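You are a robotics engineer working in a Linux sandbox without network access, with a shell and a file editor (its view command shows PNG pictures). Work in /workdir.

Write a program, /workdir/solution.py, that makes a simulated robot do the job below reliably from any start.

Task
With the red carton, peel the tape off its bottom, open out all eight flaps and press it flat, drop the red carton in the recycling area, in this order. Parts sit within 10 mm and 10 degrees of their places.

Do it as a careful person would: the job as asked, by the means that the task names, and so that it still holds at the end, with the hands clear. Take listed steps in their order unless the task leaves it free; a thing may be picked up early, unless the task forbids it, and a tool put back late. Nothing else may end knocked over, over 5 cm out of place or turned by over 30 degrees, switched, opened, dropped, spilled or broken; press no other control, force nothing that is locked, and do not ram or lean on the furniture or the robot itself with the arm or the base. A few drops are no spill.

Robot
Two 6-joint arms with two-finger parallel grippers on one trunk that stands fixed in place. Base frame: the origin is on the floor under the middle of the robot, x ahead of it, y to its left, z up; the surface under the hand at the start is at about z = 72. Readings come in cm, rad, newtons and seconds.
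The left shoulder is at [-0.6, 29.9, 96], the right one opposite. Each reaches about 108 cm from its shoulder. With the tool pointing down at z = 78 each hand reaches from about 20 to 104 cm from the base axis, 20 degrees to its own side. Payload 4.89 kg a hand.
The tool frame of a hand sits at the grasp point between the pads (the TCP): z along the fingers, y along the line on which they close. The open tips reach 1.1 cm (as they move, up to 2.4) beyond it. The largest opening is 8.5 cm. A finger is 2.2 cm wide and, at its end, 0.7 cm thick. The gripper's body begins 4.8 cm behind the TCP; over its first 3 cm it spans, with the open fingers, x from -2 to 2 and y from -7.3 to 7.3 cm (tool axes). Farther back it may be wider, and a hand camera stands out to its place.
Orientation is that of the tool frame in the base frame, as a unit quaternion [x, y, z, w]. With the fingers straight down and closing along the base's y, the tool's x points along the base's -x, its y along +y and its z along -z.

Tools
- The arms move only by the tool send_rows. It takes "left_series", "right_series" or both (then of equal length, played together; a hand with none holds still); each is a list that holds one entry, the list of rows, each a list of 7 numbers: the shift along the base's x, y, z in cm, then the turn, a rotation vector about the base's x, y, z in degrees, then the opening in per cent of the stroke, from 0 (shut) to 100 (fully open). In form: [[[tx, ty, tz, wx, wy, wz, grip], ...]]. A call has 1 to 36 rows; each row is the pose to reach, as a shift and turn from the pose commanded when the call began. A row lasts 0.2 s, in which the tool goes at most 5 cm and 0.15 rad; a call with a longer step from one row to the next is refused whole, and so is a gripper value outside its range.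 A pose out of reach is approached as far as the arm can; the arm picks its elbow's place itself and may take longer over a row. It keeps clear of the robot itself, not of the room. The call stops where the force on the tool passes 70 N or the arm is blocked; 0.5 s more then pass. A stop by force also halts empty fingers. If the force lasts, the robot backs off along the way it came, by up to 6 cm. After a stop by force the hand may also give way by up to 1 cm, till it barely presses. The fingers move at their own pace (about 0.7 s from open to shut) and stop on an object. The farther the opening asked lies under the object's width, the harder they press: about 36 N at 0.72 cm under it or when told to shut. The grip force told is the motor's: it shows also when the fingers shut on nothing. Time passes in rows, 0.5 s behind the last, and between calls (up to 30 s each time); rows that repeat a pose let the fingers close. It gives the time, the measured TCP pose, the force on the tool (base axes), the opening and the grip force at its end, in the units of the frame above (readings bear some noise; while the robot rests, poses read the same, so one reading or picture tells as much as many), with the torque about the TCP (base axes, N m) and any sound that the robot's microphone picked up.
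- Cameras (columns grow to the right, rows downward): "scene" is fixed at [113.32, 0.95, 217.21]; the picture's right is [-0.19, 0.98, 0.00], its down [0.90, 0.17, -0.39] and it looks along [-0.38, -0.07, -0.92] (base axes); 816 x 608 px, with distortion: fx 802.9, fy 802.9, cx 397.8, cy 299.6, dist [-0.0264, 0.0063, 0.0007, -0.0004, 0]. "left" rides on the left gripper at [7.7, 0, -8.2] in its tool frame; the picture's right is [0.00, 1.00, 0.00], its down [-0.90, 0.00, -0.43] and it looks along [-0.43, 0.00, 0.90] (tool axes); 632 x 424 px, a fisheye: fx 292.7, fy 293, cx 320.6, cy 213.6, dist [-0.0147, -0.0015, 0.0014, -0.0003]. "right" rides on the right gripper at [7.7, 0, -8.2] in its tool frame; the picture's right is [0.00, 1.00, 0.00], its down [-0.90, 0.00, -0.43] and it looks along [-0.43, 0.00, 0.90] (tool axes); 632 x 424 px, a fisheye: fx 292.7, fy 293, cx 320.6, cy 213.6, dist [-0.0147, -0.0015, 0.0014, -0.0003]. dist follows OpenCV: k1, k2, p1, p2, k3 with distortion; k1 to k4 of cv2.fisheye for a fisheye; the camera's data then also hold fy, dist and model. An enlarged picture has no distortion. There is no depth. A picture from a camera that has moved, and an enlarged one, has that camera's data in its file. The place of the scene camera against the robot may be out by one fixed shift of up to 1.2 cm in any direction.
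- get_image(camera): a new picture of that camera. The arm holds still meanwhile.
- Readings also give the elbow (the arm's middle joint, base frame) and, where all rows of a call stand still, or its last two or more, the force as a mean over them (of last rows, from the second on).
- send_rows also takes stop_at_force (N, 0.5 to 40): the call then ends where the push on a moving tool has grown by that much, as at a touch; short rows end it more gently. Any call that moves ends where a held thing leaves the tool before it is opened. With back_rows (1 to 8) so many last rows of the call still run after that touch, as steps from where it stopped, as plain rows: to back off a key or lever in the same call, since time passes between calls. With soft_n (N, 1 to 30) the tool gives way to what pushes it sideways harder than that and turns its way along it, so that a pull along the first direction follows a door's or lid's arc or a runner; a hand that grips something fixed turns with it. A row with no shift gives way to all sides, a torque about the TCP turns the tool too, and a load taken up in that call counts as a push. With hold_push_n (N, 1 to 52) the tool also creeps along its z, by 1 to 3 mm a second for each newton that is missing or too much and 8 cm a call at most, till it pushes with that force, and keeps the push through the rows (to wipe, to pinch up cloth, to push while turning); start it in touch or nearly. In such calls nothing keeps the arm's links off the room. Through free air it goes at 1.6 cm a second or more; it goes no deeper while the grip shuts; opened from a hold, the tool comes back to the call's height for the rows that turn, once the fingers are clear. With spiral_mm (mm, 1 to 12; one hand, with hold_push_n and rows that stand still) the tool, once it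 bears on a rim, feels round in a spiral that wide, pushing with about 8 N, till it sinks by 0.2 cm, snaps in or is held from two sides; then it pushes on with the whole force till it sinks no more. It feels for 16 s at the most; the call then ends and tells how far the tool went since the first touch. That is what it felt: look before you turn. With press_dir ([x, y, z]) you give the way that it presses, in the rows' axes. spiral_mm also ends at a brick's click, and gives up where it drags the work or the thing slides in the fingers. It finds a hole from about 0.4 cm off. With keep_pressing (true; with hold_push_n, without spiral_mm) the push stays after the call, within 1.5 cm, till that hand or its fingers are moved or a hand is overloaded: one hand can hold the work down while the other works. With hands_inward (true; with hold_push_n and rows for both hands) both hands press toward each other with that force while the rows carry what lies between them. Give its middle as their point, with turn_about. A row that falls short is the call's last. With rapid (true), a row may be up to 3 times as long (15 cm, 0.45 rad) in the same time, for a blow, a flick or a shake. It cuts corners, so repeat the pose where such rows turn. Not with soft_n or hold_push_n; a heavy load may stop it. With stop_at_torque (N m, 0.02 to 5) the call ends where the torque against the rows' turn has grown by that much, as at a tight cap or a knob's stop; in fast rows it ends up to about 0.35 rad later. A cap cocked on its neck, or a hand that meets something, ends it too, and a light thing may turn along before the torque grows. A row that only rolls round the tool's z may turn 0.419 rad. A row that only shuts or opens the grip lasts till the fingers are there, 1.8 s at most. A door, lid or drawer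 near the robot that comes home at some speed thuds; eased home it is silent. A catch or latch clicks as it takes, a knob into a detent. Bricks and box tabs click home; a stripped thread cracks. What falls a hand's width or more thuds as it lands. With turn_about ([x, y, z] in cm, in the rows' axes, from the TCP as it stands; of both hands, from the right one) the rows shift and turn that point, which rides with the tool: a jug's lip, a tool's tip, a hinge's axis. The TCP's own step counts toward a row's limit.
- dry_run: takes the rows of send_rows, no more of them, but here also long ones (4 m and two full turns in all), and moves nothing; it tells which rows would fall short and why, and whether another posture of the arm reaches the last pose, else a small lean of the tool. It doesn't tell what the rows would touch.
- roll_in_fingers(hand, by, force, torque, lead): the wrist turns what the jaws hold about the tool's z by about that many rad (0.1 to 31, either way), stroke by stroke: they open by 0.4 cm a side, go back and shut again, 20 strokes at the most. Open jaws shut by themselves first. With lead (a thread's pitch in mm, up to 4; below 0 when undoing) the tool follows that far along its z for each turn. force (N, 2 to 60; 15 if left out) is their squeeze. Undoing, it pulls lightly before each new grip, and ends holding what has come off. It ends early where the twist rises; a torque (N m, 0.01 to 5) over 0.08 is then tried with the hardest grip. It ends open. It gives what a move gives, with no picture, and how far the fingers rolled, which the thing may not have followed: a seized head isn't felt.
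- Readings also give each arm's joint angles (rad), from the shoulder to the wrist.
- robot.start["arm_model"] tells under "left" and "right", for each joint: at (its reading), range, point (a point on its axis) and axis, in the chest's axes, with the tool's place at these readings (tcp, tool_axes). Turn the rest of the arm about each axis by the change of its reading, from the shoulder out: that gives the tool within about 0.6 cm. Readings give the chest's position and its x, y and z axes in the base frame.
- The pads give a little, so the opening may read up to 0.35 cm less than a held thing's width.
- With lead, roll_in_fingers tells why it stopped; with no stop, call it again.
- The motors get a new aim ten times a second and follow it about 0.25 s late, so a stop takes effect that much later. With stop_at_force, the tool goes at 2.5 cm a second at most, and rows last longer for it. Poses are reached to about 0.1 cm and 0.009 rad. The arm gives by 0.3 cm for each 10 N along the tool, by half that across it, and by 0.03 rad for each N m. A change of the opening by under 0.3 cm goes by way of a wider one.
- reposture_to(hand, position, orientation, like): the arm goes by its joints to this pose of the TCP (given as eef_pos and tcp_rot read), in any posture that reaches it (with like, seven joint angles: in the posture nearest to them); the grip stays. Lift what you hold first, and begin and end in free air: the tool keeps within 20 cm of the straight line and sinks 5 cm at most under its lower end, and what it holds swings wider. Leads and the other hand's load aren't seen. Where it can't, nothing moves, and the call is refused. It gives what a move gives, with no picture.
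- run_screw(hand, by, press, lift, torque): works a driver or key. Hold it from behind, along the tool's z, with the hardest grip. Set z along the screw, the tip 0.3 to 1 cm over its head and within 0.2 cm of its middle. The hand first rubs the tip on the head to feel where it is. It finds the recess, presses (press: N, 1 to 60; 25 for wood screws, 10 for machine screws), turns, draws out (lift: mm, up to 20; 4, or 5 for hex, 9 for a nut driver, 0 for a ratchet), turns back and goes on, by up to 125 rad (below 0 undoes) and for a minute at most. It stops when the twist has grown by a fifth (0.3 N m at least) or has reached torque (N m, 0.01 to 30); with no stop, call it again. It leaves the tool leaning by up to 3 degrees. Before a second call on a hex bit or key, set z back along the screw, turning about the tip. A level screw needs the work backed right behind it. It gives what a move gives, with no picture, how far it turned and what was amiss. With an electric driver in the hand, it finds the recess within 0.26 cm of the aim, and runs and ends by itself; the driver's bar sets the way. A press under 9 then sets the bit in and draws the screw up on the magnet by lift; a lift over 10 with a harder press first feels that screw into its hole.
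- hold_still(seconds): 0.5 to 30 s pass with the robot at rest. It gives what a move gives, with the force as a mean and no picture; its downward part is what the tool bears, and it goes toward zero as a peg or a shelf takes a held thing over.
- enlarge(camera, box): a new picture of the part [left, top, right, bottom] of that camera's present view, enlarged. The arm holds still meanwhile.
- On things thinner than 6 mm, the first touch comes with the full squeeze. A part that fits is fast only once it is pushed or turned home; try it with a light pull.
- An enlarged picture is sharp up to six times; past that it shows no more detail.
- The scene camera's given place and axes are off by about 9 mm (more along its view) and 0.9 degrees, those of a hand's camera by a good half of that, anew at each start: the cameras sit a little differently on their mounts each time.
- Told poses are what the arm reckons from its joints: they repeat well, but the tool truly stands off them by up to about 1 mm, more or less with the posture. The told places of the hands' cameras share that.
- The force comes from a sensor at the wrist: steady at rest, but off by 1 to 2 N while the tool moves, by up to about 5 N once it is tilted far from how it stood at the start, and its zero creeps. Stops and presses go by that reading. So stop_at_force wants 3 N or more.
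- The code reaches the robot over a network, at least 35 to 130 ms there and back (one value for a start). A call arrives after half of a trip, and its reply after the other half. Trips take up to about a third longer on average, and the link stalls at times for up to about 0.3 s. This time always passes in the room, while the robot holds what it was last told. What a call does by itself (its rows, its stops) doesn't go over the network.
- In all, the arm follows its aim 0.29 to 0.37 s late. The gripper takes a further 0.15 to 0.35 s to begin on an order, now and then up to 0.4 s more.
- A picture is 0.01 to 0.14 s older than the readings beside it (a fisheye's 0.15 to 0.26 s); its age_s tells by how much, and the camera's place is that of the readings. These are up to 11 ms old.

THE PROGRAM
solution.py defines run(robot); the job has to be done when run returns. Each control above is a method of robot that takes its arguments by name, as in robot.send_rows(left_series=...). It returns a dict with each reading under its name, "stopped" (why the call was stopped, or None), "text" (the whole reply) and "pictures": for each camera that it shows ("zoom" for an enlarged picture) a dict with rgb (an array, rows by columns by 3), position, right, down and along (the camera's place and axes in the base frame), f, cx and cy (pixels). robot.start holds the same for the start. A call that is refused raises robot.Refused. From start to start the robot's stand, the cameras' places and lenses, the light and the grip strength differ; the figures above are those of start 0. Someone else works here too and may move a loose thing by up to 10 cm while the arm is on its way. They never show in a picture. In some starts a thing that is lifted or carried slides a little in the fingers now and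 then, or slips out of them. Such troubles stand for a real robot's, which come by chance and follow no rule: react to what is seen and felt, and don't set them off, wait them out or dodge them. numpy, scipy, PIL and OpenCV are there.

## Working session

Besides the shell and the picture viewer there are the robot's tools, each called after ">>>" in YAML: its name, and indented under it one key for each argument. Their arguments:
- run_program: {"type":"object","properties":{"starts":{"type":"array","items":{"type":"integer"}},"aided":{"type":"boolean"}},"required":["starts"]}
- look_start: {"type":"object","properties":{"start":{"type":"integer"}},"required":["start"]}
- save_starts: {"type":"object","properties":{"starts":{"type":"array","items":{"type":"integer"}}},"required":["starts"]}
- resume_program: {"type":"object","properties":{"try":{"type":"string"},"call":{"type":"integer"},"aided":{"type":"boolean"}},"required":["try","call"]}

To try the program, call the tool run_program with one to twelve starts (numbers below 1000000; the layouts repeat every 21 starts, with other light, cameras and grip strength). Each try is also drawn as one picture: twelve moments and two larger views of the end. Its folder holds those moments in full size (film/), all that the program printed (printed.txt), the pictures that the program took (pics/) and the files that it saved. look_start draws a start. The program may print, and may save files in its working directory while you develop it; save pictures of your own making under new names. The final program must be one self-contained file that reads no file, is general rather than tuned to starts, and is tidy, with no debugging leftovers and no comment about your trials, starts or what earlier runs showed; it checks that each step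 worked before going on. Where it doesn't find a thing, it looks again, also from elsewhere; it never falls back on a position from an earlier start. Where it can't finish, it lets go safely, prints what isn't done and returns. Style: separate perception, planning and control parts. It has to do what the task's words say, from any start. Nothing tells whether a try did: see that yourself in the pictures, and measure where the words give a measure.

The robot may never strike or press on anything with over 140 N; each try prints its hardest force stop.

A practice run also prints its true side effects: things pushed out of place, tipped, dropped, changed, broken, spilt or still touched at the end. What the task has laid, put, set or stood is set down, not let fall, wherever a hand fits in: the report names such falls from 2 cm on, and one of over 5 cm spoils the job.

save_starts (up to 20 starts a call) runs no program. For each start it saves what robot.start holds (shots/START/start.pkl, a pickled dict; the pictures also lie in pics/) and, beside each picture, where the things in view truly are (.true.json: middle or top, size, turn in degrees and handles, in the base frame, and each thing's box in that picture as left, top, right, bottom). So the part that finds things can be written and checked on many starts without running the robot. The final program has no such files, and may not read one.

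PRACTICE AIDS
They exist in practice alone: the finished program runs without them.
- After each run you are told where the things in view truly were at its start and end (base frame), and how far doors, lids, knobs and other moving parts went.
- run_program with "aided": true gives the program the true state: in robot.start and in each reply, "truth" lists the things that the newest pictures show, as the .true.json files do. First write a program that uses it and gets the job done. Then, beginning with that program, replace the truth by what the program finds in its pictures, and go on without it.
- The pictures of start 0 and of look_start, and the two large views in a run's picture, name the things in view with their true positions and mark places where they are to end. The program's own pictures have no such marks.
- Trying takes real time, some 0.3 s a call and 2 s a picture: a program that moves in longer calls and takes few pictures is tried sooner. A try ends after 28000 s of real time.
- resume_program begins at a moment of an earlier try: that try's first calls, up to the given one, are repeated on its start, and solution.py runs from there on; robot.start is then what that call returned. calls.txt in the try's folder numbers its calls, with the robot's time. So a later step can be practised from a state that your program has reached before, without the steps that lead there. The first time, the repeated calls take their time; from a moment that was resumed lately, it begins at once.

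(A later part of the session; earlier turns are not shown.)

>>> run_program:
  starts: [0,1,2,3,4,5,6,7,8,9,10,11]
  aided: true

```text
start 0: the program ran to its end; ended at 414 s after 250 calls; force stops 0; side effects: none; picture: runs/050_start0/film.png
truly, at the start (base frame, cm): red carton middle [59.0, -21.0, 80.8], turned -87.0 degrees; recycling area top [88.5, 12.0, 72.0], turned -90.0 degrees; red carton top right flap middle [72.5, -26.3, 92.4], turned to 51.2 degrees (shut 90.0, open 0.0); red carton top front flap middle [55.2, -21.2, 91.9], turned to -53.3 degrees (shut 90.0, open 0.0); green-marked carton top front flap middle [88.3, -43.9, 95.6], turned to -1.0 degrees (shut 90.0, open 0.0); red carton top left flap middle [71.9, -12.9, 93.7], turned to 27.4 degrees (shut 90.0, open 0.0); red carton side panel middle [72.7, -30.0, 80.8], turned to -0.0 degrees (shut 0.0, open 88.0); foil-lined carton top front flap middle [88.4, -60.5, 90.6], turned to -35.0 degrees (shut 90.0, open 0.0); green-marked carton middle [88.3, -43.9, 82.2], turned -93.0 degrees
truly, at the end (base frame, cm): red carton middle [100.9, 11.9, 72.7], turned 0.0 degrees; recycling area top [88.5, 12.0, 72.0], turned -90.0 degrees; green-marked carton top front flap middle [88.3, -43.9, 95.6], turned to -1.0 degrees (shut 90.0, open 0.0)
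truly, parts that move: red carton top right flap turns from 90 (shut) to 0 (open) degrees: 51.2 at the start, -0.1 to 66.2 on the way, 0.9 at the end; red carton top front flap turns from 90 (shut) to 0 (open) degrees: -53.3 at the start, -70.6 to 0.3 on the way, -1.2 at the end; green-marked carton top front flap turns from 90 (shut) to 0 (open) degrees: -1 at the start, -1 to -1 on the way, -1 at the end; red carton top left flap turns from 90 (shut) to 0 (open) degrees: 27.4 at the start, -89.6 to 27.4 on the way, 0.1 at the end; red carton side panel turns from 0 (shut) to 88 (open) degrees: -0 at the start, -0.9 to 88.5 on the way, 88.5 at the end; foil-lined carton top front flap turns from 90 (shut) to 0 (open) degrees: -35 at the start, -35 to -35 on the way, -35 at the end; red carton far side panel turns from 0 (shut) to 88 (open) degrees: 0 at the start, -0.9 to 88.5 on the way, 88.5 at the end; red carton top back flap turns from 90 (shut) to 0 (open) degrees: -28.7 at the start, -38.2 to -0 on the way, -0 at the end
case ('drop', 1, 10)
The red carton lies flat in the recycling area.

start 1: the program ran to its end; ended at 429 s after 264 calls; force stops 0; side effects: none; picture: runs/050_start1/film.png
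truly, at the start (base frame, cm): red carton middle [54.0, -11.0, 80.8], turned -87.0 degrees; recycling area top [83.5, 22.0, 72.0], turned -90.0 degrees; red carton top front flap middle [50.2, -11.2, 91.9], turned to -53.3 degrees (shut 90.0, open 0.0); red carton top right flap middle [67.5, -16.3, 92.4], turned to 51.2 degrees (shut 90.0, open 0.0); red carton top left flap middle [66.9, -2.9, 93.7], turned to 27.4 degrees (shut 90.0, open 0.0); red carton side panel middle [67.7, -20.0, 80.8], turned to -0.0 degrees (shut 0.0, open 88.0); green-marked carton top front flap middle [83.2, -33.9, 95.6], turned to -1.0 degrees (shut 90.0, open 0.0); red carton top back flap middle [82.8, -9.7, 93.3], turned to -28.7 degrees (shut 90.0, open 0.0); red carton far side panel middle [66.8, -0.7, 80.8], turned to 0.0 degrees (shut 0.0, open 88.0)
truly, at the end (base frame, cm): red carton middle [96.4, 22.3, 72.7], turned 0.0 degrees; recycling area top [83.5, 22.0, 72.0], turned -90.0 degrees; green-marked carton top front flap middle [83.2, -33.9, 95.6], turned to -1.0 degrees (shut 90.0, open 0.0)
truly, parts that move: red carton top front flap turns from 90 (shut) to 0 (open) degrees: -53.3 at the start, -70 to 0.3 on the way, -1.3 at the end; red carton top right flap turns from 90 (shut) to 0 (open) degrees: 51.2 at the start, -0.1 to 65.1 on the way, 1.1 at the end; red carton top left flap turns from 90 (shut) to 0 (open) degrees: 27.4 at the start, -89.9 to 27.4 on the way, 0.1 at the end; red carton side panel turns from 0 (shut) to 88 (open) degrees: -0 at the start, -0.9 to 88.5 on the way, 88.5 at the end; green-marked carton top front flap turns from 90 (shut) to 0 (open) degrees: -1 at the start, -1 to -1 on the way, -1 at the end; red carton top back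 flap turns from 90 (shut) to 0 (open) degrees: -28.7 at the start, -36.5 to -0 on the way, -0 at the end; red carton far side panel turns from 0 (shut) to 88 (open) degrees: 0 at the start, -0.9 to 88.5 on the way, 88.5 at the end; foil-lined carton top front flap turns from 90 (shut) to 0 (open) degrees: -35 at the start, -35 to -35 on the way, -35 at the end
case ('drop', 2, 18)
The red carton lies flat in the recycling area.

start 2: the program ran to its end; ended at 435 s after 254 calls; force stops 0; side effects: none; picture: runs/050_start2/film.png
truly, at the start (base frame, cm): red carton middle [64.0, -21.0, 80.8], turned -87.0 degrees; recycling area top [93.5, 12.0, 72.0], turned -90.0 degrees; red carton top front flap middle [60.2, -21.2, 91.9], turned to -53.3 degrees (shut 90.0, open 0.0); red carton top right flap middle [77.5, -26.3, 92.4], turned to 51.2 degrees (shut 90.0, open 0.0); red carton top left flap middle [76.9, -12.9, 93.7], turned to 27.4 degrees (shut 90.0, open 0.0); green-marked carton top front flap middle [93.3, -43.9, 95.6], turned to -1.0 degrees (shut 90.0, open 0.0)
truly, at the end (base frame, cm): red carton middle [105.9, 11.2, 72.7], turned 0.0 degrees; recycling area top [93.5, 12.0, 72.0], turned -90.0 degrees; green-marked carton top front flap middle [93.3, -43.9, 95.6], turned to -1.0 degrees (shut 90.0, open 0.0)
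truly, parts that move: red carton top front flap turns from 90 (shut) to 0 (open) degrees: -53.3 at the start, -71.7 to 0.3 on the way, -1.4 at the end; red carton top right flap turns from 90 (shut) to 0 (open) degrees: 51.2 at the start, -0.1 to 66.9 on the way, 1.1 at the end; red carton top left flap turns from 90 (shut) to 0 (open) degrees: 27.4 at the start, -89.3 to 27.4 on the way, 0.1 at the end; green-marked carton top front flap turns from 90 (shut) to 0 (open) degrees: -1 at the start, -1 to -1 on the way, -1 at the end; red carton side panel turns from 0 (shut) to 88 (open) degrees: -0 at the start, -0.9 to 88.5 on the way, 88.5 at the end; red carton top back flap turns from 90 (shut) to 0 (open) degrees: -28.7 at the start, -38.5 to -0 on the way, -0 at the end; red carton far side panel turns from 0 (shut) to 88 (open) degrees: 0 at the start, -0.9 to 88.5 on the way, 88.5 at the end; red carton bottom front flap turns from 90 (shut) to 0 (open) degrees: 89.9 at the start, -5.4 to 91.8 on the way, -0.1 at the end
case ('drop', 2, 36)
The red carton lies flat in the recycling area.

start 3: the program ran to its end; ended at 400 s after 227 calls; force stops 0; side effects: none; picture: runs/050_start3/film.png
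truly, at the start (base frame, cm): red carton middle [59.0, -21.0, 80.8], turned -87.0 degrees; recycling area top [88.5, 12.0, 72.0], turned -90.0 degrees; red carton top front flap middle [55.2, -21.2, 91.9], turned to -53.3 degrees (shut 90.0, open 0.0); red carton top right flap middle [72.5, -26.3, 92.4], turned to 51.2 degrees (shut 90.0, open 0.0); red carton top left flap middle [71.9, -12.9, 93.7], turned to 27.4 degrees (shut 90.0, open 0.0); red carton side panel middle [72.7, -30.0, 80.8], turned to -0.0 degrees (shut 0.0, open 88.0); green-marked carton top front flap middle [88.3, -43.9, 95.6], turned to -1.0 degrees (shut 90.0, open 0.0); red carton bottom front flap middle [63.8, -20.8, 72.5], turned to 89.9 degrees (shut 90.0, open 0.0); red carton far side panel middle [71.8, -10.7, 80.8], turned to 0.0 degrees (shut 0.0, open 88.0); red carton bottom right flap middle [72.5, -25.2, 72.2], turned to 90.2 degrees (shut 90.0, open 0.0)
truly, at the end (base frame, cm): red carton middle [101.2, 11.4, 72.7], turned 0.0 degrees; recycling area top [88.5, 12.0, 72.0], turned -90.0 degrees; green-marked carton top front flap middle [88.3, -43.9, 95.6], turned to -1.0 degrees (shut 90.0, open 0.0)
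truly, parts that move: red carton top front flap turns from 90 (shut) to 0 (open) degrees: -53.3 at the start, -55.2 to 0.3 on the way, -0.8 at the end; red carton top right flap turns from 90 (shut) to 0 (open) degrees: 51.2 at the start, -0.1 to 51.6 on the way, 0.7 at the end; red carton top left flap turns from 90 (shut) to 0 (open) degrees: 27.4 at the start, -91.1 to 27.4 on the way, 0.1 at the end; red carton side panel turns from 0 (shut) to 88 (open) degrees: -0 at the start, -0.1 to 88.5 on the way, 88.5 at the end; green-marked carton top front flap turns from 90 (shut) to 0 (open) degrees: -1 at the start, -1 to -1 on the way, -1 at the end; red carton bottom front flap turns from 90 (shut) to 0 (open) degrees: 89.9 at the start, -5.5 to 94.4 on the way, 0 at the end; red carton far side panel turns from 0 (shut) to 88 (open) degrees: 0 at the start, -0.1 to 88.5 on the way, 88.5 at the end; red carton bottom right flap turns from 90 (shut) to 0 (open) degrees: 90.2 at the start, -0 to 90.6 on the way, 0 at the end
case ('tape', 'peel_bottom', 3)
The red carton lies flat in the recycling area.

start 4: the program ran to its end; ended at 384 s after 227 calls; force stops 0; side effects: none; picture: runs/050_start4/film.png
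truly, at the start (base frame, cm): red carton middle [54.0, -11.0, 80.8], turned -87.0 degrees; recycling area top [83.5, 22.0, 72.0], turned -90.0 degrees; red carton top front flap middle [50.2, -11.2, 91.9], turned to -53.3 degrees (shut 90.0, open 0.0); red carton top left flap middle [66.9, -2.9, 93.7], turned to 27.4 degrees (shut 90.0, open 0.0); red carton top right flap middle [67.5, -16.3, 92.4], turned to 51.2 degrees (shut 90.0, open 0.0); green-marked carton top front flap middle [83.2, -33.9, 95.6], turned to -1.0 degrees (shut 90.0, open 0.0); red carton far side panel middle [66.8, -0.7, 80.8], turned to 0.0 degrees (shut 0.0, open 88.0); red carton side panel middle [67.7, -20.0, 80.8], turned to -0.0 degrees (shut 0.0, open 88.0)
truly, at the end (base frame, cm): red carton middle [96.6, 22.4, 72.7], turned 0.0 degrees; recycling area top [83.5, 22.0, 72.0], turned -90.0 degrees; green-marked carton top front flap middle [83.2, -33.9, 95.6], turned to -1.0 degrees (shut 90.0, open 0.0)
truly, parts that move: red carton top front flap turns from 90 (shut) to 0 (open) degrees: -53.3 at the start, -54.5 to 0.3 on the way, -1.7 at the end; red carton top left flap turns from 90 (shut) to 0 (open) degrees: 27.4 at the start, -89.9 to 27.4 on the way, 0.1 at the end; red carton top right flap turns from 90 (shut) to 0 (open) degrees: 51.2 at the start, -0.1 to 51.5 on the way, 1.6 at the end; green-marked carton top front flap turns from 90 (shut) to 0 (open) degrees: -1 at the start, -1 to -1 on the way, -1 at the end; red carton far side panel turns from 0 (shut) to 88 (open) degrees: 0 at the start, -0.1 to 88.5 on the way, 88.5 at the end; red carton side panel turns from 0 (shut) to 88 (open) degrees: -0 at the start, -0.1 to 88.5 on the way, 88.5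 at the end; red carton top back flap turns from 90 (shut) to 0 (open) degrees: -28.7 at the start, -29.4 to -0 on the way, -0 at the end; foil-lined carton top front flap turns from 90 (shut) to 0 (open) degrees: -35 at the start, -35 to -35 on the way, -35 at the end
case ('tape', 'peel_bottom', 7)
The red carton lies flat in the recycling area.

start 5: the program ran to its end; ended at 409 s after 232 calls; force stops 0; side effects: none; picture: runs/050_start5/film.png
truly, at the start (base frame, cm): red carton middle [64.0, -21.0, 80.8], turned -87.0 degrees; recycling area top [93.5, 12.0, 72.0], turned -90.0 degrees; red carton top front flap middle [60.2, -21.2, 91.9], turned to -53.3 degrees (shut 90.0, open 0.0); red carton top right flap middle [77.5, -26.3, 92.4], turned to 51.2 degrees (shut 90.0, open 0.0); green-marked carton top front flap middle [93.2, -44.0, 95.6], turned to -1.0 degrees (shut 90.0, open 0.0); red carton top left flap middle [76.9, -12.9, 93.7], turned to 27.4 degrees (shut 90.0, open 0.0); red carton side panel middle [77.7, -30.0, 80.8], turned to -0.0 degrees (shut 0.0, open 88.0); red carton far side panel middle [76.8, -10.8, 80.8], turned to 0.0 degrees (shut 0.0, open 88.0); foil-lined carton top front flap middle [93.3, -60.5, 90.6], turned to -35.0 degrees (shut 90.0, open 0.0); red carton top back flap middle [92.7, -19.7, 93.3], turned to -28.7 degrees (shut 90.0, open 0.0); green-marked carton middle [93.3, -44.0, 82.2], turned -94.0 degrees
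truly, at the end (base frame, cm): red carton middle [105.8, 12.3, 72.7], turned 1.0 degrees; recycling area top [93.5, 12.0, 72.0], turned -90.0 degrees; green-marked carton top front flap middle [93.2, -44.0, 95.6], turned to -1.0 degrees (shut 90.0, open 0.0)
truly, parts that move: red carton top front flap turns from 90 (shut) to 0 (open) degrees: -53.3 at the start, -56.1 to 0.3 on the way, -2.2 at the end; red carton top right flap turns from 90 (shut) to 0 (open) degrees: 51.2 at the start, -0.1 to 52.8 on the way, 1.9 at the end; green-marked carton top front flap turns from 90 (shut) to 0 (open) degrees: -1 at the start, -1 to -1 on the way, -1 at the end; red carton top left flap turns from 90 (shut) to 0 (open) degrees: 27.4 at the start, -89.6 to 27.4 on the way, 0.1 at the end; red carton side panel turns from 0 (shut) to 88 (open) degrees: -0 at the start, -0.5 to 88.5 on the way, 88.5 at the end; red carton far side panel turns from 0 (shut) to 88 (open) degrees: 0 at the start, -0.5 to 88.5 on the way, 88.5 at the end; foil-lined carton top front flap turns from 90 (shut) to 0 (open) degrees: -35 at the start, -35 to -35 on the way, -35 at the end; red carton top back flap turns from 90 (shut) to 0 (open) degrees: -28.7 at the start, -30.4 to -0 on the way, -0 at the end
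case ('tape', 'peel_corner', 13)
The red carton lies flat in the recycling area.

start 6: the program ran to its end; ended at 381 s after 224 calls; force stops 0; side effects: none; picture: runs/050_start6/film.png
truly, at the start (base frame, cm): red carton middle [59.0, -21.0, 80.8], turned -87.0 degrees; recycling area top [88.5, 12.0, 72.0], turned -90.0 degrees; red carton top front flap middle [55.2, -21.2, 91.9], turned to -53.3 degrees (shut 90.0, open 0.0); red carton top right flap middle [72.5, -26.3, 92.4], turned to 51.2 degrees (shut 90.0, open 0.0); red carton top left flap middle [71.9, -12.9, 93.7], turned to 27.4 degrees (shut 90.0, open 0.0); red carton side panel middle [72.7, -30.0, 80.8], turned to -0.0 degrees (shut 0.0, open 88.0); green-marked carton top front flap middle [88.3, -43.9, 95.6], turned to -1.0 degrees (shut 90.0, open 0.0); red carton top back flap middle [87.8, -19.6, 93.3], turned to -28.7 degrees (shut 90.0, open 0.0); red carton bottom front flap middle [63.8, -20.8, 72.5], turned to 89.9 degrees (shut 90.0, open 0.0); red carton far side panel middle [71.8, -10.7, 80.8], turned to 0.0 degrees (shut 0.0, open 88.0); red carton bottom right flap middle [72.5, -25.2, 72.2], turned to 90.2 degrees (shut 90.0, open 0.0); green-marked carton middle [88.3, -43.9, 82.2], turned -93.0 degrees; red carton end panel middle [85.5, -19.7, 80.7], turned to 0.0 degrees (shut 0.0, open 88.0); red carton tape length middle [72.2, -20.4, 72.0], turned to 0.4 degrees (shut 0.0, open 165.0); foil-lined carton top front flap middle [88.4, -60.5, 90.6], turned to -35.0 degrees (shut 90.0, open 0.0)
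truly, at the end (base frame, cm): red carton middle [101.7, 11.5, 72.7], turned 0.0 degrees; recycling area top [88.5, 12.0, 72.0], turned -90.0 degrees; green-marked carton top front flap middle [88.3, -43.9, 95.6], turned to -1.0 degrees (shut 90.0, open 0.0)
truly, parts that move: red carton top front flap turns from 90 (shut) to 0 (open) degrees: -53.3 at the start, -56 to 0.3 on the way, -9.9 at the end; red carton top right flap turns from 90 (shut) to 0 (open) degrees: 51.2 at the start, -0 to 51.9 on the way, 1.1 at the end; red carton top left flap turns from 90 (shut) to 0 (open) degrees: 27.4 at the start, -90.6 to 27.4 on the way, 0.1 at the end; red carton side panel turns from 0 (shut) to 88 (open) degrees: -0 at the start, -0.9 to 88.5 on the way, 88.5 at the end; green-marked carton top front flap turns from 90 (shut) to 0 (open) degrees: -1 at the start, -1 to -1 on the way, -1 at the end; red carton top back flap turns from 90 (shut) to 0 (open) degrees: -28.7 at the start, -29.8 to -0 on the way, -0 at the end; red carton bottom front flap turns from 90 (shut) to 0 (open) degrees: 89.9 at the start, -5.3 to 91.1 on the way, -0.8 at the end; red carton far side panel turns from 0 (shut) to 88 (open) degrees: 0 at the start, -0.9 to 88.5 on the way, 88.5 at the end
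case ('carry', 0.1)
The red carton lies flat in the recycling area.

start 7: the program ran to its end; ended at 383 s after 226 calls; force stops 0; side effects: none; picture: runs/050_start7/film.png
truly, at the start (base frame, cm): red carton middle [54.0, -11.0, 80.8], turned -87.0 degrees; recycling area top [83.5, 22.0, 72.0], turned -90.0 degrees; red carton top right flap middle [67.5, -16.3, 92.4], turned to 51.2 degrees (shut 90.0, open 0.0); red carton top left flap middle [66.9, -2.9, 93.7], turned to 27.4 degrees (shut 90.0, open 0.0); green-marked carton top front flap middle [83.2, -33.9, 95.6], turned to -1.0 degrees (shut 90.0, open 0.0); red carton top front flap middle [50.2, -11.2, 91.9], turned to -53.3 degrees (shut 90.0, open 0.0); red carton side panel middle [67.7, -20.0, 80.8], turned to -0.0 degrees (shut 0.0, open 88.0); red carton top back flap middle [82.8, -9.7, 93.3], turned to -28.7 degrees (shut 90.0, open 0.0); red carton far side panel middle [66.8, -0.7, 80.8], turned to 0.0 degrees (shut 0.0, open 88.0); foil-lined carton top front flap middle [83.4, -50.5, 90.6], turned to -35.0 degrees (shut 90.0, open 0.0); green-marked carton middle [83.3, -34.0, 82.2], turned -94.0 degrees; green-marked carton top left flap middle [96.3, -27.1, 96.0], turned to 3.0 degrees (shut 90.0, open 0.0); green-marked carton top right flap middle [95.3, -42.4, 96.0], turned to 1.0 degrees (shut 90.0, open 0.0)
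truly, at the end (base frame, cm): red carton middle [96.7, 22.9, 72.7], turned 0.0 degrees; recycling area top [83.5, 22.0, 72.0], turned -90.0 degrees; green-marked carton top front flap middle [83.2, -33.9, 95.6], turned to -1.0 degrees (shut 90.0, open 0.0)
truly, parts that move: red carton top right flap turns from 90 (shut) to 0 (open) degrees: 51.2 at the start, -0.1 to 52.4 on the way, 1.6 at the end; red carton top left flap turns from 90 (shut) to 0 (open) degrees: 27.4 at the start, -89.9 to 27.4 on the way, 0.1 at the end; green-marked carton top front flap turns from 90 (shut) to 0 (open) degrees: -1 at the start, -1 to -1 on the way, -1 at the end; red carton top front flap turns from 90 (shut) to 0 (open) degrees: -53.3 at the start, -56.2 to 0.3 on the way, -7.2 at the end; red carton side panel turns from 0 (shut) to 88 (open) degrees: -0 at the start, -0.6 to 88.5 on the way, 88.5 at the end; red carton top back flap turns from 90 (shut) to 0 (open) degrees: -28.7 at the start, -30.2 to -0 on the way, -0 at the end; red carton far side panel turns from 0 (shut) to 88 (open) degrees: 0 at the start, -0.6 to 88.5 on the way, 88.5 at the end; foil-lined carton top front flap turns from 90 (shut) to 0 (open) degrees: -35 at the start, -35 to -35 on the way, -35 at the end
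case ('carry', 0.55)
The red carton lies flat in the recycling area.

start 8: the program ran to its end; ended at 414 s after 238 calls; force stops 0; side effects: none; picture: runs/050_start8/film.png
truly, at the start (base frame, cm): red carton middle [64.0, -21.0, 80.8], turned -87.0 degrees; recycling area top [93.5, 12.0, 72.0], turned -90.0 degrees; red carton top front flap middle [60.2, -21.2, 91.9], turned to -53.3 degrees (shut 90.0, open 0.0); red carton top right flap middle [77.5, -26.3, 92.4], turned to 51.2 degrees (shut 90.0, open 0.0); red carton top left flap middle [76.9, -12.9, 93.7], turned to 27.4 degrees (shut 90.0, open 0.0); red carton side panel middle [77.7, -30.0, 80.8], turned to -0.0 degrees (shut 0.0, open 88.0); red carton bottom front flap middle [68.8, -20.8, 72.5], turned to 89.9 degrees (shut 90.0, open 0.0); red carton far side panel middle [76.8, -10.8, 80.8], turned to 0.0 degrees (shut 0.0, open 88.0); green-marked carton top front flap middle [93.2, -44.0, 95.6], turned to -1.0 degrees (shut 90.0, open 0.0); red carton top back flap middle [92.7, -19.7, 93.3], turned to -28.7 degrees (shut 90.0, open 0.0)
truly, at the end (base frame, cm): red carton middle [106.6, 12.6, 72.7], turned 0.0 degrees; recycling area top [93.5, 12.0, 72.0], turned -90.0 degrees; green-marked carton top front flap middle [93.2, -44.0, 95.6], turned to -1.0 degrees (shut 90.0, open 0.0)
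truly, parts that move: red carton top front flap turns from 90 (shut) to 0 (open) degrees: -53.3 at the start, -54.6 to 0.3 on the way, -1.2 at the end; red carton top right flap turns from 90 (shut) to 0 (open) degrees: 51.2 at the start, -0 to 51.9 on the way, 1.2 at the end; red carton top left flap turns from 90 (shut) to 0 (open) degrees: 27.4 at the start, -89.7 to 27.4 on the way, 0.1 at the end; red carton side panel turns from 0 (shut) to 88 (open) degrees: -0 at the start, -0.9 to 88.5 on the way, 88.5 at the end; red carton bottom front flap turns from 90 (shut) to 0 (open) degrees: 89.9 at the start, -5.3 to 91.8 on the way, 0 at the end; red carton far side panel turns from 0 (shut) to 88 (open) degrees: 0 at the start, -0.9 to 88.5 on the way, 88.5 at the end; green-marked carton top front flap turns from 90 (shut) to 0 (open) degrees: -1 at the start, -1 to -1 on the way, -1 at the end; red carton top back flap turns from 90 (shut) to 0 (open) degrees: -28.7 at the start, -29.6 to -0 on the way, -0 at the end
case ('shove', 'secure', 1, (-3, 9), 15)
The red carton lies flat in the recycling area.

start 9: the program ran to its end; ended at 454 s after 273 calls; force stops 0; side effects: none; picture: runs/050_start9/film.png
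truly, at the start (base frame, cm): red carton middle [59.0, -21.0, 80.8], turned -87.0 degrees; recycling area top [88.5, 12.0, 72.0], turned -90.0 degrees; red carton top front flap middle [55.2, -21.2, 91.9], turned to -53.3 degrees (shut 90.0, open 0.0); red carton top right flap middle [72.5, -26.3, 92.4], turned to 51.2 degrees (shut 90.0, open 0.0); red carton top left flap middle [71.9, -12.9, 93.7], turned to 27.4 degrees (shut 90.0, open 0.0); red carton side panel middle [72.7, -30.0, 80.8], turned to -0.0 degrees (shut 0.0, open 88.0)
truly, at the end (base frame, cm): red carton middle [101.3, 11.2, 72.7], turned 0.0 degrees; recycling area top [88.5, 12.0, 72.0], turned -90.0 degrees; green-marked carton top front flap middle [88.3, -43.9, 95.6], turned to -1.0 degrees (shut 90.0, open 0.0)
truly, parts that move: red carton top front flap turns from 90 (shut) to 0 (open) degrees: -53.3 at the start, -55.2 to 0.3 on the way, -1.4 at the end; red carton top right flap turns from 90 (shut) to 0 (open) degrees: 51.2 at the start, -0.1 to 51.4 on the way, 1.2 at the end; red carton top left flap turns from 90 (shut) to 0 (open) degrees: 27.4 at the start, -90.4 to 27.4 on the way, 0.1 at the end; red carton side panel turns from 0 (shut) to 88 (open) degrees: -0 at the start, -0.9 to 88.5 on the way, 88.5 at the end; green-marked carton top front flap turns from 90 (shut) to 0 (open) degrees: -1 at the start, -1 to -1 on the way, -1 at the end; red carton far side panel turns from 0 (shut) to 88 (open) degrees: 0 at the start, -0.9 to 88.5 on the way, 88.5 at the end; red carton top back flap turns from 90 (shut) to 0 (open) degrees: -28.7 at the start, -29.8 to -0 on the way, -0 at the end; green-marked carton top left flap turns from 90 (shut) to 0 (open)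 degrees: 3 at the start, 3 to 3 on the way, 3 at the end
case ('shove', 'secure', 2, (6, 7), -12)
Setback in peel_tape: the right hand was stopped: stopped in row 2 (right hand): the held thing left the tool; the commanded pose is now the measured
Setback in peel_tape: the right hand was stopped: stopped in row 2 (right hand): the held thing left the tool; the commanded pose is now the measured
The red carton lies flat in the recycling area.

start 10: the program ran to its end; ended at 420 s after 249 calls; force stops 0; side effects: none; picture: runs/050_start10/film.png
truly, at the start (base frame, cm): red carton middle [54.0, -11.0, 80.8], turned -87.0 degrees; recycling area top [83.5, 22.0, 72.0], turned -90.0 degrees; red carton top right flap middle [67.5, -16.3, 92.4], turned to 51.2 degrees (shut 90.0, open 0.0); green-marked carton top front flap middle [83.2, -33.9, 95.6], turned to -1.0 degrees (shut 90.0, open 0.0); red carton top front flap middle [50.2, -11.2, 91.9], turned to -53.3 degrees (shut 90.0, open 0.0); red carton side panel middle [67.7, -20.0, 80.8], turned to -0.0 degrees (shut 0.0, open 88.0); red carton top left flap middle [66.9, -2.9, 93.7], turned to 27.4 degrees (shut 90.0, open 0.0); foil-lined carton top front flap middle [83.4, -50.5, 90.6], turned to -35.0 degrees (shut 90.0, open 0.0); green-marked carton middle [83.3, -34.0, 82.2], turned -94.0 degrees; red carton top back flap middle [82.8, -9.7, 93.3], turned to -28.7 degrees (shut 90.0, open 0.0); green-marked carton top right flap middle [95.3, -42.4, 96.0], turned to 1.0 degrees (shut 90.0, open 0.0); green-marked carton top left flap middle [96.3, -27.1, 96.0], turned to 3.0 degrees (shut 90.0, open 0.0); red carton bottom front flap middle [58.8, -10.8, 72.5],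 turned to 89.9 degrees (shut 90.0, open 0.0); foil-lined carton middle [85.4, -50.6, 80.1], turned -93.0 degrees; red carton end panel middle [80.5, -9.7, 80.7], turned to 0.0 degrees (shut 0.0, open 88.0); red carton far side panel middle [66.8, -0.7, 80.8], turned to 0.0 degrees (shut 0.0, open 88.0)
truly, at the end (base frame, cm): red carton middle [97.1, 21.2, 72.7], turned 0.0 degrees; recycling area top [83.5, 22.0, 72.0], turned -90.0 degrees; green-marked carton top front flap middle [83.2, -33.9, 95.6], turned to -1.0 degrees (shut 90.0, open 0.0)
truly, parts that move: red carton top right flap turns from 90 (shut) to 0 (open) degrees: 51.2 at the start, -0.1 to 51.4 on the way, 0.8 at the end; green-marked carton top front flap turns from 90 (shut) to 0 (open) degrees: -1 at the start, -1 to -1 on the way, -1 at the end; red carton top front flap turns from 90 (shut) to 0 (open) degrees: -53.3 at the start, -55.8 to 0.3 on the way, -0.9 at the end; red carton side panel turns from 0 (shut) to 88 (open) degrees: -0 at the start, -0.9 to 88.5 on the way, 88.5 at the end; red carton top left flap turns from 90 (shut) to 0 (open) degrees: 27.4 at the start, -90.9 to 27.4 on the way, 0.1 at the end; foil-lined carton top front flap turns from 90 (shut) to 0 (open) degrees: -35 at the start, -35 to -35 on the way, -35 at the end; red carton top back flap turns from 90 (shut) to 0 (open) degrees: -28.7 at the start, -29.4 to -0 on the way, -0 at the end; green-marked carton top right flap turns from 90 (shut) to 0 (open) degrees: 1 at the start, 1 to 1 on the way, 1 at the end
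case ('shove', 'press_flat', 1, (7, -6), 10)
Setback in press_flat: the carton has been moved
Setback in put_away: the right hand was stopped: stopped in row 2 (right hand): the held thing left the tool; the commanded pose is now the measured o
The red carton lies flat in the recycling area.

start 11: the program ran to its end; ended at 435 s after 263 calls; force stops 0; side effects: none; picture: runs/050_start11/film.png
truly, at the start (base frame, cm): red carton middle [64.0, -21.0, 80.8], turned -87.0 degrees; recycling area top [93.5, 12.0, 72.0], turned -90.0 degrees; red carton top front flap middle [60.2, -21.2, 91.9], turned to -53.3 degrees (shut 90.0, open 0.0); red carton top right flap middle [77.5, -26.3, 92.4], turned to 51.2 degrees (shut 90.0, open 0.0); red carton top left flap middle [76.9, -12.9, 93.7], turned to 27.4 degrees (shut 90.0, open 0.0); red carton side panel middle [77.7, -30.0, 80.8], turned to -0.0 degrees (shut 0.0, open 88.0); red carton bottom front flap middle [68.8, -20.8, 72.5], turned to 89.9 degrees (shut 90.0, open 0.0)
truly, at the end (base frame, cm): red carton middle [106.6, 12.3, 72.7], turned 0.0 degrees; recycling area top [93.5, 12.0, 72.0], turned -90.0 degrees; green-marked carton top front flap middle [93.3, -43.9, 95.6], turned to -1.0 degrees (shut 90.0, open 0.0)
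truly, parts that move: red carton top front flap turns from 90 (shut) to 0 (open) degrees: -53.3 at the start, -54.9 to 0.3 on the way, -4.6 at the end; red carton top right flap turns from 90 (shut) to 0 (open) degrees: 51.2 at the start, -0.1 to 51.4 on the way, 2.1 at the end; red carton top left flap turns from 90 (shut) to 0 (open) degrees: 27.4 at the start, -89.6 to 27.4 on the way, 0.1 at the end; red carton side panel turns from 0 (shut) to 88 (open) degrees: -0 at the start, -0.7 to 88.5 on the way, 88.5 at the end; red carton bottom front flap turns from 90 (shut) to 0 (open) degrees: 89.9 at the start, -5.5 to 93.6 on the way, 0 at the end; red carton top back flap turns from 90 (shut) to 0 (open) degrees: -28.7 at the start, -29.5 to -0 on the way, -0 at the end; red carton far side panel turns from 0 (shut) to 88 (open) degrees: 0 at the start, -0.8 to 88.5 on the way, 88.5 at the end; green-marked carton top front flap turns from 90 (shut) to 0 (open) degrees: -1 at the start, -1 to -1 on the way, -1 at the end
case ('shove', 'put_away', 2, (8, 5), -10)
The red carton lies flat in the recycling area.
```

```bash
cd /workdir/dev; for s in 3 4 5; do echo "== $s"; grep -A22 TROUBLE ../runs/050_start$s/log.txt | grep -v '^## see\|^##  ' | cut -c1-140 | sed 's/peel_tape\///' | head -24; grep 'after put_tape' ../runs/050_start$s/log.txt | cut -c80-220; done
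```

```text
== 3
## TROUBLE ('tape', 'peel_bottom', 3)
77 t140 peel_bottom/pull_tape r[ 47.74 -33.    82.12] F[-0.4  0.  -0.5] w1.00 g0   
78 t142 peel_bottom/pull_tape r[ 47.77 -32.95  82.2 ] F[-0.7 -0.2  0.1] w0.00 g28   
79 t146 peel_bottom/retake_tape r[ 53.36 -24.09  88.16] F[-0.5  1.2 -1.1] w8.47 g0   
80 t150 peel_bottom/retake_tape/feel r[ 53.38 -24.09  82.18] F[-0.4  0.7 -0.7] w8.47 g0   
81 t153 peel_bottom/retake_tape/clamp r[ 52.95 -23.87  82.09] F[-12.7   4.5  -1.1] w0.07 g27   
82 t155 peel_bottom/pull_tape r[ 53.77 -27.05  82.21] F[10.3 14.6 -0.1] w0.07 g27   
83 t158 peel_bottom/pull_tape r[ 54.86 -32.02  82.23] F[ 5.3 14.7 -0.5] w0.07 g26   
84 t161 peel_bottom/pull_tape r[ 55.91 -36.81  82.18] F[ 5.4 15.   0.2] w0.07 g27   
85 t163 peel_bottom/pull_tape r[ 56.94 -41.63  82.17] F[ 5.9 15.5 -0.7] w0.07 g27   
86 t166 peel_bottom/pull_tape r[ 57.9  -46.79  82.19] F[ 2.2  7.8 -0.6] w0.04 g27   
87 t169 peel_bottom/pull_tape r[ 59.09 -51.35  82.13] F[ 5.8 13.2 -0.3] w0.07 g27   
88 t172 peel_bottom/pull_tape r[ 59.94 -56.64  82.16] F[-0.3  0.3  0.1] w0.04 g26   
89 t174 peel_bottom/pull_tape r[ 61.04 -61.47  82.15] F[-0.7  0.4 -1. ] w0.04 g26   
90 t178 peel_bottom/put_tape_aside r[ 48.68 -92.08  75.88] F[-0.1 -0.1 -0.7] w0.04 g27   
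91 t180 peel_bottom/put_tape_aside r[ 48.71 -92.08  74.79] F[-1.2 -0.1  1.4] w0.04 g27 STOP stopped in row 8 (right hand): the for
92 t181 peel_bottom/put_tape_aside r[ 48.73 -92.08  74.74] F[-0.5 -0.5 -0.6] w3.79 g0   
93 t183 peel_bottom/put_tape_aside r[ 48.67 -92.09  86.75] F[-0.5  0.2 -0.9] w3.79 g0   
## after put_tape_aside model (68.40,-18.22,136.7)L sh0 true (68.96,-18.44,143.6)L sh-0 tilt0 z72.0 Tr43 Tb-28 Tl14 Br84 Bb96 Bl84 tape [57.
96 t189 open_bottom/travel r[ 54.37 -36.33  91.89] F[-1.3  0.1 -1.3] w8.52 g0   
## follow 0.33s like 0.999 (68.40,-18.22,136.7)L sh0 -> (69.06,-18.28,143.5)L sh0 true (68.80,-18.40,143.6)L sh-0
98 t191 open_bottom/is_open r[ 57.38 -37.91  91.82] F[-0.1  0.1 -1.1] w8.52 g0   
6)L sh-0 tilt0 z72.0 Tr43 Tb-28 Tl14 Br84 Bb96 Bl84 tape [57.1, -78.3, 74.4] 7.8
== 4
## TROUBLE ('tape', 'peel_bottom', 7)
81 t144 peel_bottom/pull_tape r[ 51.53 -43.04  82.11] F[ 0.8  0.5 -0.1] w1.01 g0   
82 t146 peel_bottom/pull_tape r[ 51.57 -43.1   82.09] F[0.9 0.7 0. ] w0.00 g22   
83 t150 peel_bottom/retake_tape r[ 60.82 -22.59  88.14] F[-0.2 -0.2  0.1] w8.52 g0   
84 t155 peel_bottom/retake_tape/feel r[ 60.8  -22.61  82.15] F[0.1 0.5 0.5] w8.52 g0   
85 t158 peel_bottom/retake_tape/clamp r[ 60.53 -22.51  82.08] F[-9.7  0.7  1.5] w0.84 g27   
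86 t160 peel_bottom/pull_tape r[ 60.9  -25.7   82.17] F[ 1.  10.6  1.3] w0.36 g23   
87 t162 peel_bottom/pull_tape r[ 61.83 -30.54  82.12] F[-2.9 10.4  1.3] w0.60 g26   
88 t165 peel_bottom/pull_tape r[ 62.99 -35.72  82.06] F[ 0.1  0.7 -0.1] w0.05 g19   
89 t168 peel_bottom/pull_tape r[ 63.99 -40.55  82.11] F[0.3 0.6 0.3] w0.05 g18   
90 t171 peel_bottom/put_tape_aside r[ 43.87 -92.05  75.87] F[0.4 0.5 0.6] w0.05 g19   
91 t174 peel_bottom/put_tape_aside r[ 43.93 -92.03  74.69] F[0.9 0.9 2.1] w0.05 g19 STOP stopped in row 8 (right hand): the force 
92 t175 peel_bottom/put_tape_aside r[ 43.91 -92.08  74.67] F[0.3 0.6 0.2] w3.79 g0   
93 t176 peel_bottom/put_tape_aside r[ 43.92 -92.05  86.73] F[0.8 0.7 0. ] w3.79 g0   
## after put_tape_aside model (66.84,-8.40,136.7)L sh0 true (67.22,-8.50,139.5)L sh0 tilt0 z72.0 Tb-29 Tl7 Bb95 Bl85 tape [53.8, -87.8, 74.4
96 t183 open_bottom/travel r[ 52.84 -26.53  91.79] F[0.2 0.3 0.4] w8.52 g0   
## follow 0.29s like 0.999 (66.84,-8.40,136.7)L sh0 -> (67.28,-8.34,139.1)L sh0 true (67.15,-8.46,139.5)L sh0
98 t184 open_bottom/is_open r[ 54.03 -27.1   91.78] F[0.  0.9 0.4] w8.52 g0   
100 t188 open_bottom/open_flap r[46.15 -9.6  82.44] F[1.1 1.3 0.4] w8.52 g0   
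101 t192 open_bottom/open_flap r[ 49.01 -12.57  83.  ] F[ 0.8  2.1 -0.1] w8.52 g0   
102 t198 open_bottom/open_flap r[ 54.01 -27.05 101.78] F[0.1 0.6 0.6] w8.52 g0   
## follow 0.12s like 0.999 (67.28,-8.34,139.1)L sh0 -> (67.28,-8.34,139.1)L sh0 true (67.15,-8.46,139.5)L sh0
L sh0 tilt0 z72.0 Tb-29 Tl7 Bb95 Bl85 tape [53.8, -87.8, 74.4] 164.1
== 5
## TROUBLE ('tape', 'peel_corner', 13)
65 t122 peel_corner/pull_tape r[ 49.38 -11.51  81.99] F[ 1.9 -0.5 -1.2] w0.99 g0   
66 t125 peel_corner/pull_tape r[ 49.41 -11.48  82.06] F[ 2.3 -0.6 -1.4] w0.00 g18   
## follow 0.14s like 0.999 (74.36,-18.08,137.0)L sh0 -> (74.36,-18.08,137.0)L sh0 true (74.20,-18.10,137.0)L sh-0
68 t127 peel_corner/retake_tape r[ 51.3  -12.38  82.06] F[ 2.1 -0.6 -0.9] w4.29 g0   
69 t130 peel_corner/retake_tape/feel r[ 54.72 -11.68  82.05] F[ 0.7  0.  -1.8] w4.29 g0   
70 t133 peel_corner/retake_tape/clamp r[ 54.54 -12.    81.98] F[ -4.3 -10.   -1.1] w0.64 g22   
71 t134 peel_corner/pull_tape r[ 54.55 -11.99  81.99] F[-4.  -9.6 -0.7] w0.64 g22   
72 t135 peel_corner/pull_tape r[ 54.01 -12.01  82.01] F[ 0.5  1.5 -1.2] w0.03 g15   
73 t137 peel_corner/pull_tape r[ 53.49 -12.48  81.99] F[ 7.5  4.  -0.7] w0.03 g14   
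74 t138 peel_corner/pull_tape r[ 52.95 -12.92  82.  ] F[ 8.4  5.6 -1. ] w0.03 g14   
75 t140 peel_corner/pull_tape r[ 52.48 -13.47  82.01] F[ 9.7  4.3 -1.4] w0.03 g14   
76 t141 peel_corner/pull_tape r[ 52.03 -14.24  82.01] F[ 7.7  4.7 -1.4] w0.03 g14   
77 t142 peel_corner/pull_tape r[ 51.71 -15.06  82.03] F[ 5.   4.7 -1.6] w0.03 g14   
78 t144 peel_corner/pull_tape r[ 51.64 -15.88  82.05] F[ 4.   4.1 -1.1] w0.03 g13   
79 t145 peel_corner/pull_tape r[ 51.69 -16.77  82.03] F[ 4.   2.  -1.4] w0.03 g14   
80 t146 peel_corner/pull_tape r[ 51.86 -17.53  82.02] F[ 3.8  1.1 -0.7] w0.03 g14   
81 t148 peel_corner/pull_tape r[ 52.18 -18.25  82.04] F[3.6 1.1 1. ] w0.03 g14   
82 t149 peel_corner/pull_tape r[ 52.64 -18.87  82.04] F[3.1 0.3 1.1] w0.03 g14   
83 t150 peel_corner/pull_tape r[ 53.13 -19.43  82.04] F[ 2.2  1.2 -0.6] w0.03 g14   
84 t152 peel_corner/pull_tape r[ 53.74 -19.94  82.05] F[2.6 1.  0.5] w0.03 g14   
85 t154 peel_bottom/pull_tape r[ 54.5  -24.8   82.07] F[ 3.5 12.8 -0.6] w0.03 g15   
86 t157 peel_bottom/pull_tape r[ 55.76 -29.71  82.02] F[ 4.7 11.5 -0.2] w0.03 g14   
0)L sh-0 tilt0 z72.0 Tr48 Tb-29 Tl18 Bf103 Br84 Bb102 Bl84 tape [68.4, -85.7, 74.4] -4.3
```

```bash
cd /workdir/dev; echo == 9; grep -A48 TROUBLE ../runs/050_start9/log.txt | cut -c1-170 | sed 's/peel_tape\///' | grep -v travel; echo == 10; grep -B9 -A6 'Setback in put_away' ../runs/050_start10/log.txt | cut -c1-170
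```

```text
== 9
## TROUBLE ('shove', 'secure', 2, (6, 7), -12)
## see06 secure/slide/still_there 0.1s fit0.88 est (68.55,-19.43,137.5)L sh0 
##    true (68.90,-19.10,137.0)L sh0 tilt0 z72.0 Tf-55 Tr51 Tb-30 Tl-22 Br90 Bl90 err -0.36 -0.32 0.5
31 t47 secure/slide/land r[ 68.5  -19.43  96.7 ] F[0.2 0.1 0.4] w8.50 g0   
32 t49 secure/slide/land/feel r[ 68.53 -19.46  92.95] F[ 0.2 -0.3  0.5] w8.50 g0   
33 t51 secure/slide/land/push r[ 68.55 -19.46  92.54] F[-1.6 -0.9 11. ] w8.54 g1   
34 t54 secure/slide r[ 74.47 -12.48  92.16] F[-3.1 -3.4  9.7] w8.78 g2   
35 t55 secure/slide r[ 74.51 -12.41  95.67] F[0.4 0.2 0.2] w8.50 g0   
## after slide model (74.55,-12.43,125.9)L sh0 true (74.20,-12.50,127.3)L sh0 tilt0 z72.0 Tf-55 Tr46 Tb-28 Tl-14 tape [60.9, -5.8, 81.8] 24.1
## see07 secure/hold_down/still_there 0.2s fit0.63 est None 
##    true (74.25,-12.56,127.3)L sh-0 tilt0 z72.0 Tf-55 Tb-28 Tl-14 Br90 Bl90 
## see08 secure/locate 0.2s fit0.87 est (74.02,-13.15,127.7)L sh0 Tf-50 Tr-28 Tb-26 Tl-10
##    true (74.25,-12.56,127.3)L sh-0 tilt0 z72.0 Tl-14 Bl90 err -0.22 -0.58 0.4
## see09 secure/slide/still_there 0.1s fit0.90 est (74.02,-12.85,127.7)L sh0 
##    true (74.20,-12.50,127.3)L sh0 tilt0 z72.0 Tf-55 Tb-28 Tl-14 Br90 Bl90 err -0.18 -0.34 0.4
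48 t71 secure/slide/land r[ 74.03 -13.11  96.75] F[0.3 0.5 0.4] w8.50 g0   
49 t73 secure/slide/land/feel r[ 74.02 -13.14  93.03] F[-0.2 -0.2  0.1] w8.50 g0   
50 t75 secure/slide/land/push r[ 74.04 -13.13  92.53] F[-2.  -1.2 12.5] w8.54 g1   
51 t77 secure/slide r[ 69.31 -18.91  92.48] F[ 3.7  5.8 14.9] w8.81 g3   
52 t78 secure/slide r[ 69.24 -19.18  94.68] F[0.4 0.  0. ] w8.50 g0 STOP stopped in row 2 (right hand): the held thing left the tool; the commanded pose is now 
## after slide model (69.12,-19.12,137.0)L sh0 true (70.40,-16.30,132.6)L sh-0 tilt0 z72.0 Tf-55 Tb-28 Tl-2 Br90 Bl90 tape [56.5, -10.9, 81.8] 24.1
Setback in peel_tape: the right hand was stopped: stopped in row 2 (right hand): the held thing left the tool; the commanded pose is now the measured one
55 t82  r[ 69.22 -19.15 112.61] F[0.2 0.2 0.1] w8.50 g0   
56 t83  r[ 69.23 -19.15 112.61] F[ 0.  -0.1  0. ] w8.50 g0   
57 t86  l[ 46.9   16.49 134.35] F[3.5 0.3 0.8] w8.46 g0   
58 t87  l[ 46.91  16.48 134.35] F[3.6 0.7 0.7] w8.46 g0   
## see10 secure/locate 0.2s fit0.87 est (70.22,-16.80,132.1)L sh0 Tf-50 Tr-16 Tb-34 Tl0
##    true (70.45,-16.36,132.6)L sh-0 tilt0 z72.0 Tl-2 Br90 Bl90 err -0.23 -0.45 -0.4
## see11 secure/slide/still_there 0.1s fit0.90 est (70.22,-16.80,132.5)L sh0 
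##    true (70.40,-16.30,132.6)L sh-0 tilt0 z72.0 Tf-55 Tr42 Tb-28 Tl-2 Br90 Bl90 err -0.18 -0.50 -0.1
65 t94 secure/slide/land r[ 70.18 -16.77  96.68] F[0.1 0.1 0.3] w8.50 g0   
66 t96 secure/slide/land/feel r[ 70.18 -16.82  92.93] F[-0.1  0.1  0.4] w8.50 g0   
67 t98 secure/slide/land/push r[ 70.18 -16.8   92.55] F[-2.4 -1.  11.3] w8.54 g2   
68 t99 secure/slide r[ 69.2  -18.92  92.47] F[1.3 4.8 9.4] w8.70 g4   
69 t100 secure/slide r[ 69.17 -19.18  94.25] F[ 0.6  0.2 -0.1] w8.50 g0 STOP stopped in row 2 (right hand): the held thing left the tool; the commanded pose is 
## after slide model (69.12,-19.12,137.0)L sh0 true (69.30,-18.10,136.2)L sh0 tilt0 z72.0 Tf-55 Tr41 Tb-28 Tl4 tape [55.1, -13.5, 81.8] 24.1
Setback in peel_tape: the right hand was stopped: stopped in row 2 (right hand): the held thing left the tool; the commanded pose is now the measured one
72 t104  r[ 69.12 -19.2  112.18] F[ 0.4  0.  -0.1] w8.50 g0   
73 t105  r[ 69.12 -19.2  112.17] F[ 0.3 -0.2  0.4] w8.50 g0   
74 t108  l[ 46.89  16.51 134.37] F[3.7 0.6 0.4] w8.46 g0   
75 t109  l[ 46.91  16.51 134.37] F[3.9 0.2 0.5] w8.46 g0   
== 10
197 t340 put_away/bring/slide/travel r[66.69 -8.78 86.04] F[ 0.1 -0.5  0.6] w8.50 g0   
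## see23 put_away/bring/slide/still_there 0.2s fit0.98 est (66.49,-8.93,146.4)L sh88 
##    true (66.68,-8.45,146.5)L sh88 tilt0 z71.9 Tf-0 Tr0 Tb-0 Tl0 Bf-0 Br0 Bl0 err -0.20 -0.47 -0.1
200 t341 put_away/bring/slide/land r[66.72 -8.77 78.02] F[-0.1 -0.6  0.1] w8.50 g0   
201 t344 put_away/bring/slide/land/feel r[66.72 -8.77 74.29] F[-0.3 -0.2  0.9] w8.50 g0   
202 t346 put_away/bring/slide/land/push r[66.71 -8.76 74.14] F[-2.5 -2.2 11.8] w8.57 g0   
203 t348 put_away/bring/slide r[64.36 -7.39 74.08] F[ 3.9 -2.8 11.6] w8.64 g3   
204 t349 put_away/bring/slide r[64.08 -7.28 75.91] F[ 0.3 -0.4  0.4] w8.50 g0 STOP stopped in row 2 (right hand): the held thing left the tool; the commanded pose is now 
## after slide model (64.10,-7.28,132.0)L sh88 true (64.38,-7.29,134.2)L sh88 tilt0 z71.9 Tf-1 Tr1 Tb-0 Tl0 Bf-0 Br0 Bl-0 tape None None
Setback in put_away: the right hand was stopped: stopped in row 2 (right hand): the held thing left the tool; the commanded pose is now the measured one
207 t352  r[63.94 -7.19 93.9 ] F[ 0.  -0.7  0.3] w8.50 g0   
208 t354  r[ 63.91  -7.22 109.94] F[ 0.  -0.4  0.5] w8.50 g0   
209 t357  l[ 42.62  26.77 134.38] F[-0.7 -1.8  0.4] w8.50 g0   
210 t358  l[ 42.63  26.77 134.38] F[-0.8 -1.8  0. ] w8.50 g0   
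211 t360 put_away/bring/locate/travel l[ 47.55  19.   118.68] F[-1.3 -1.1  1.1] w8.50 g0 r[ 55.79 -16.84 117.41] F[-0.3 -0.7  0.1] w8.50 g0   
## see24 put_away/bring/locate 0.2s fit0.96 est (64.34,-7.52,134.4)L sh88 
```

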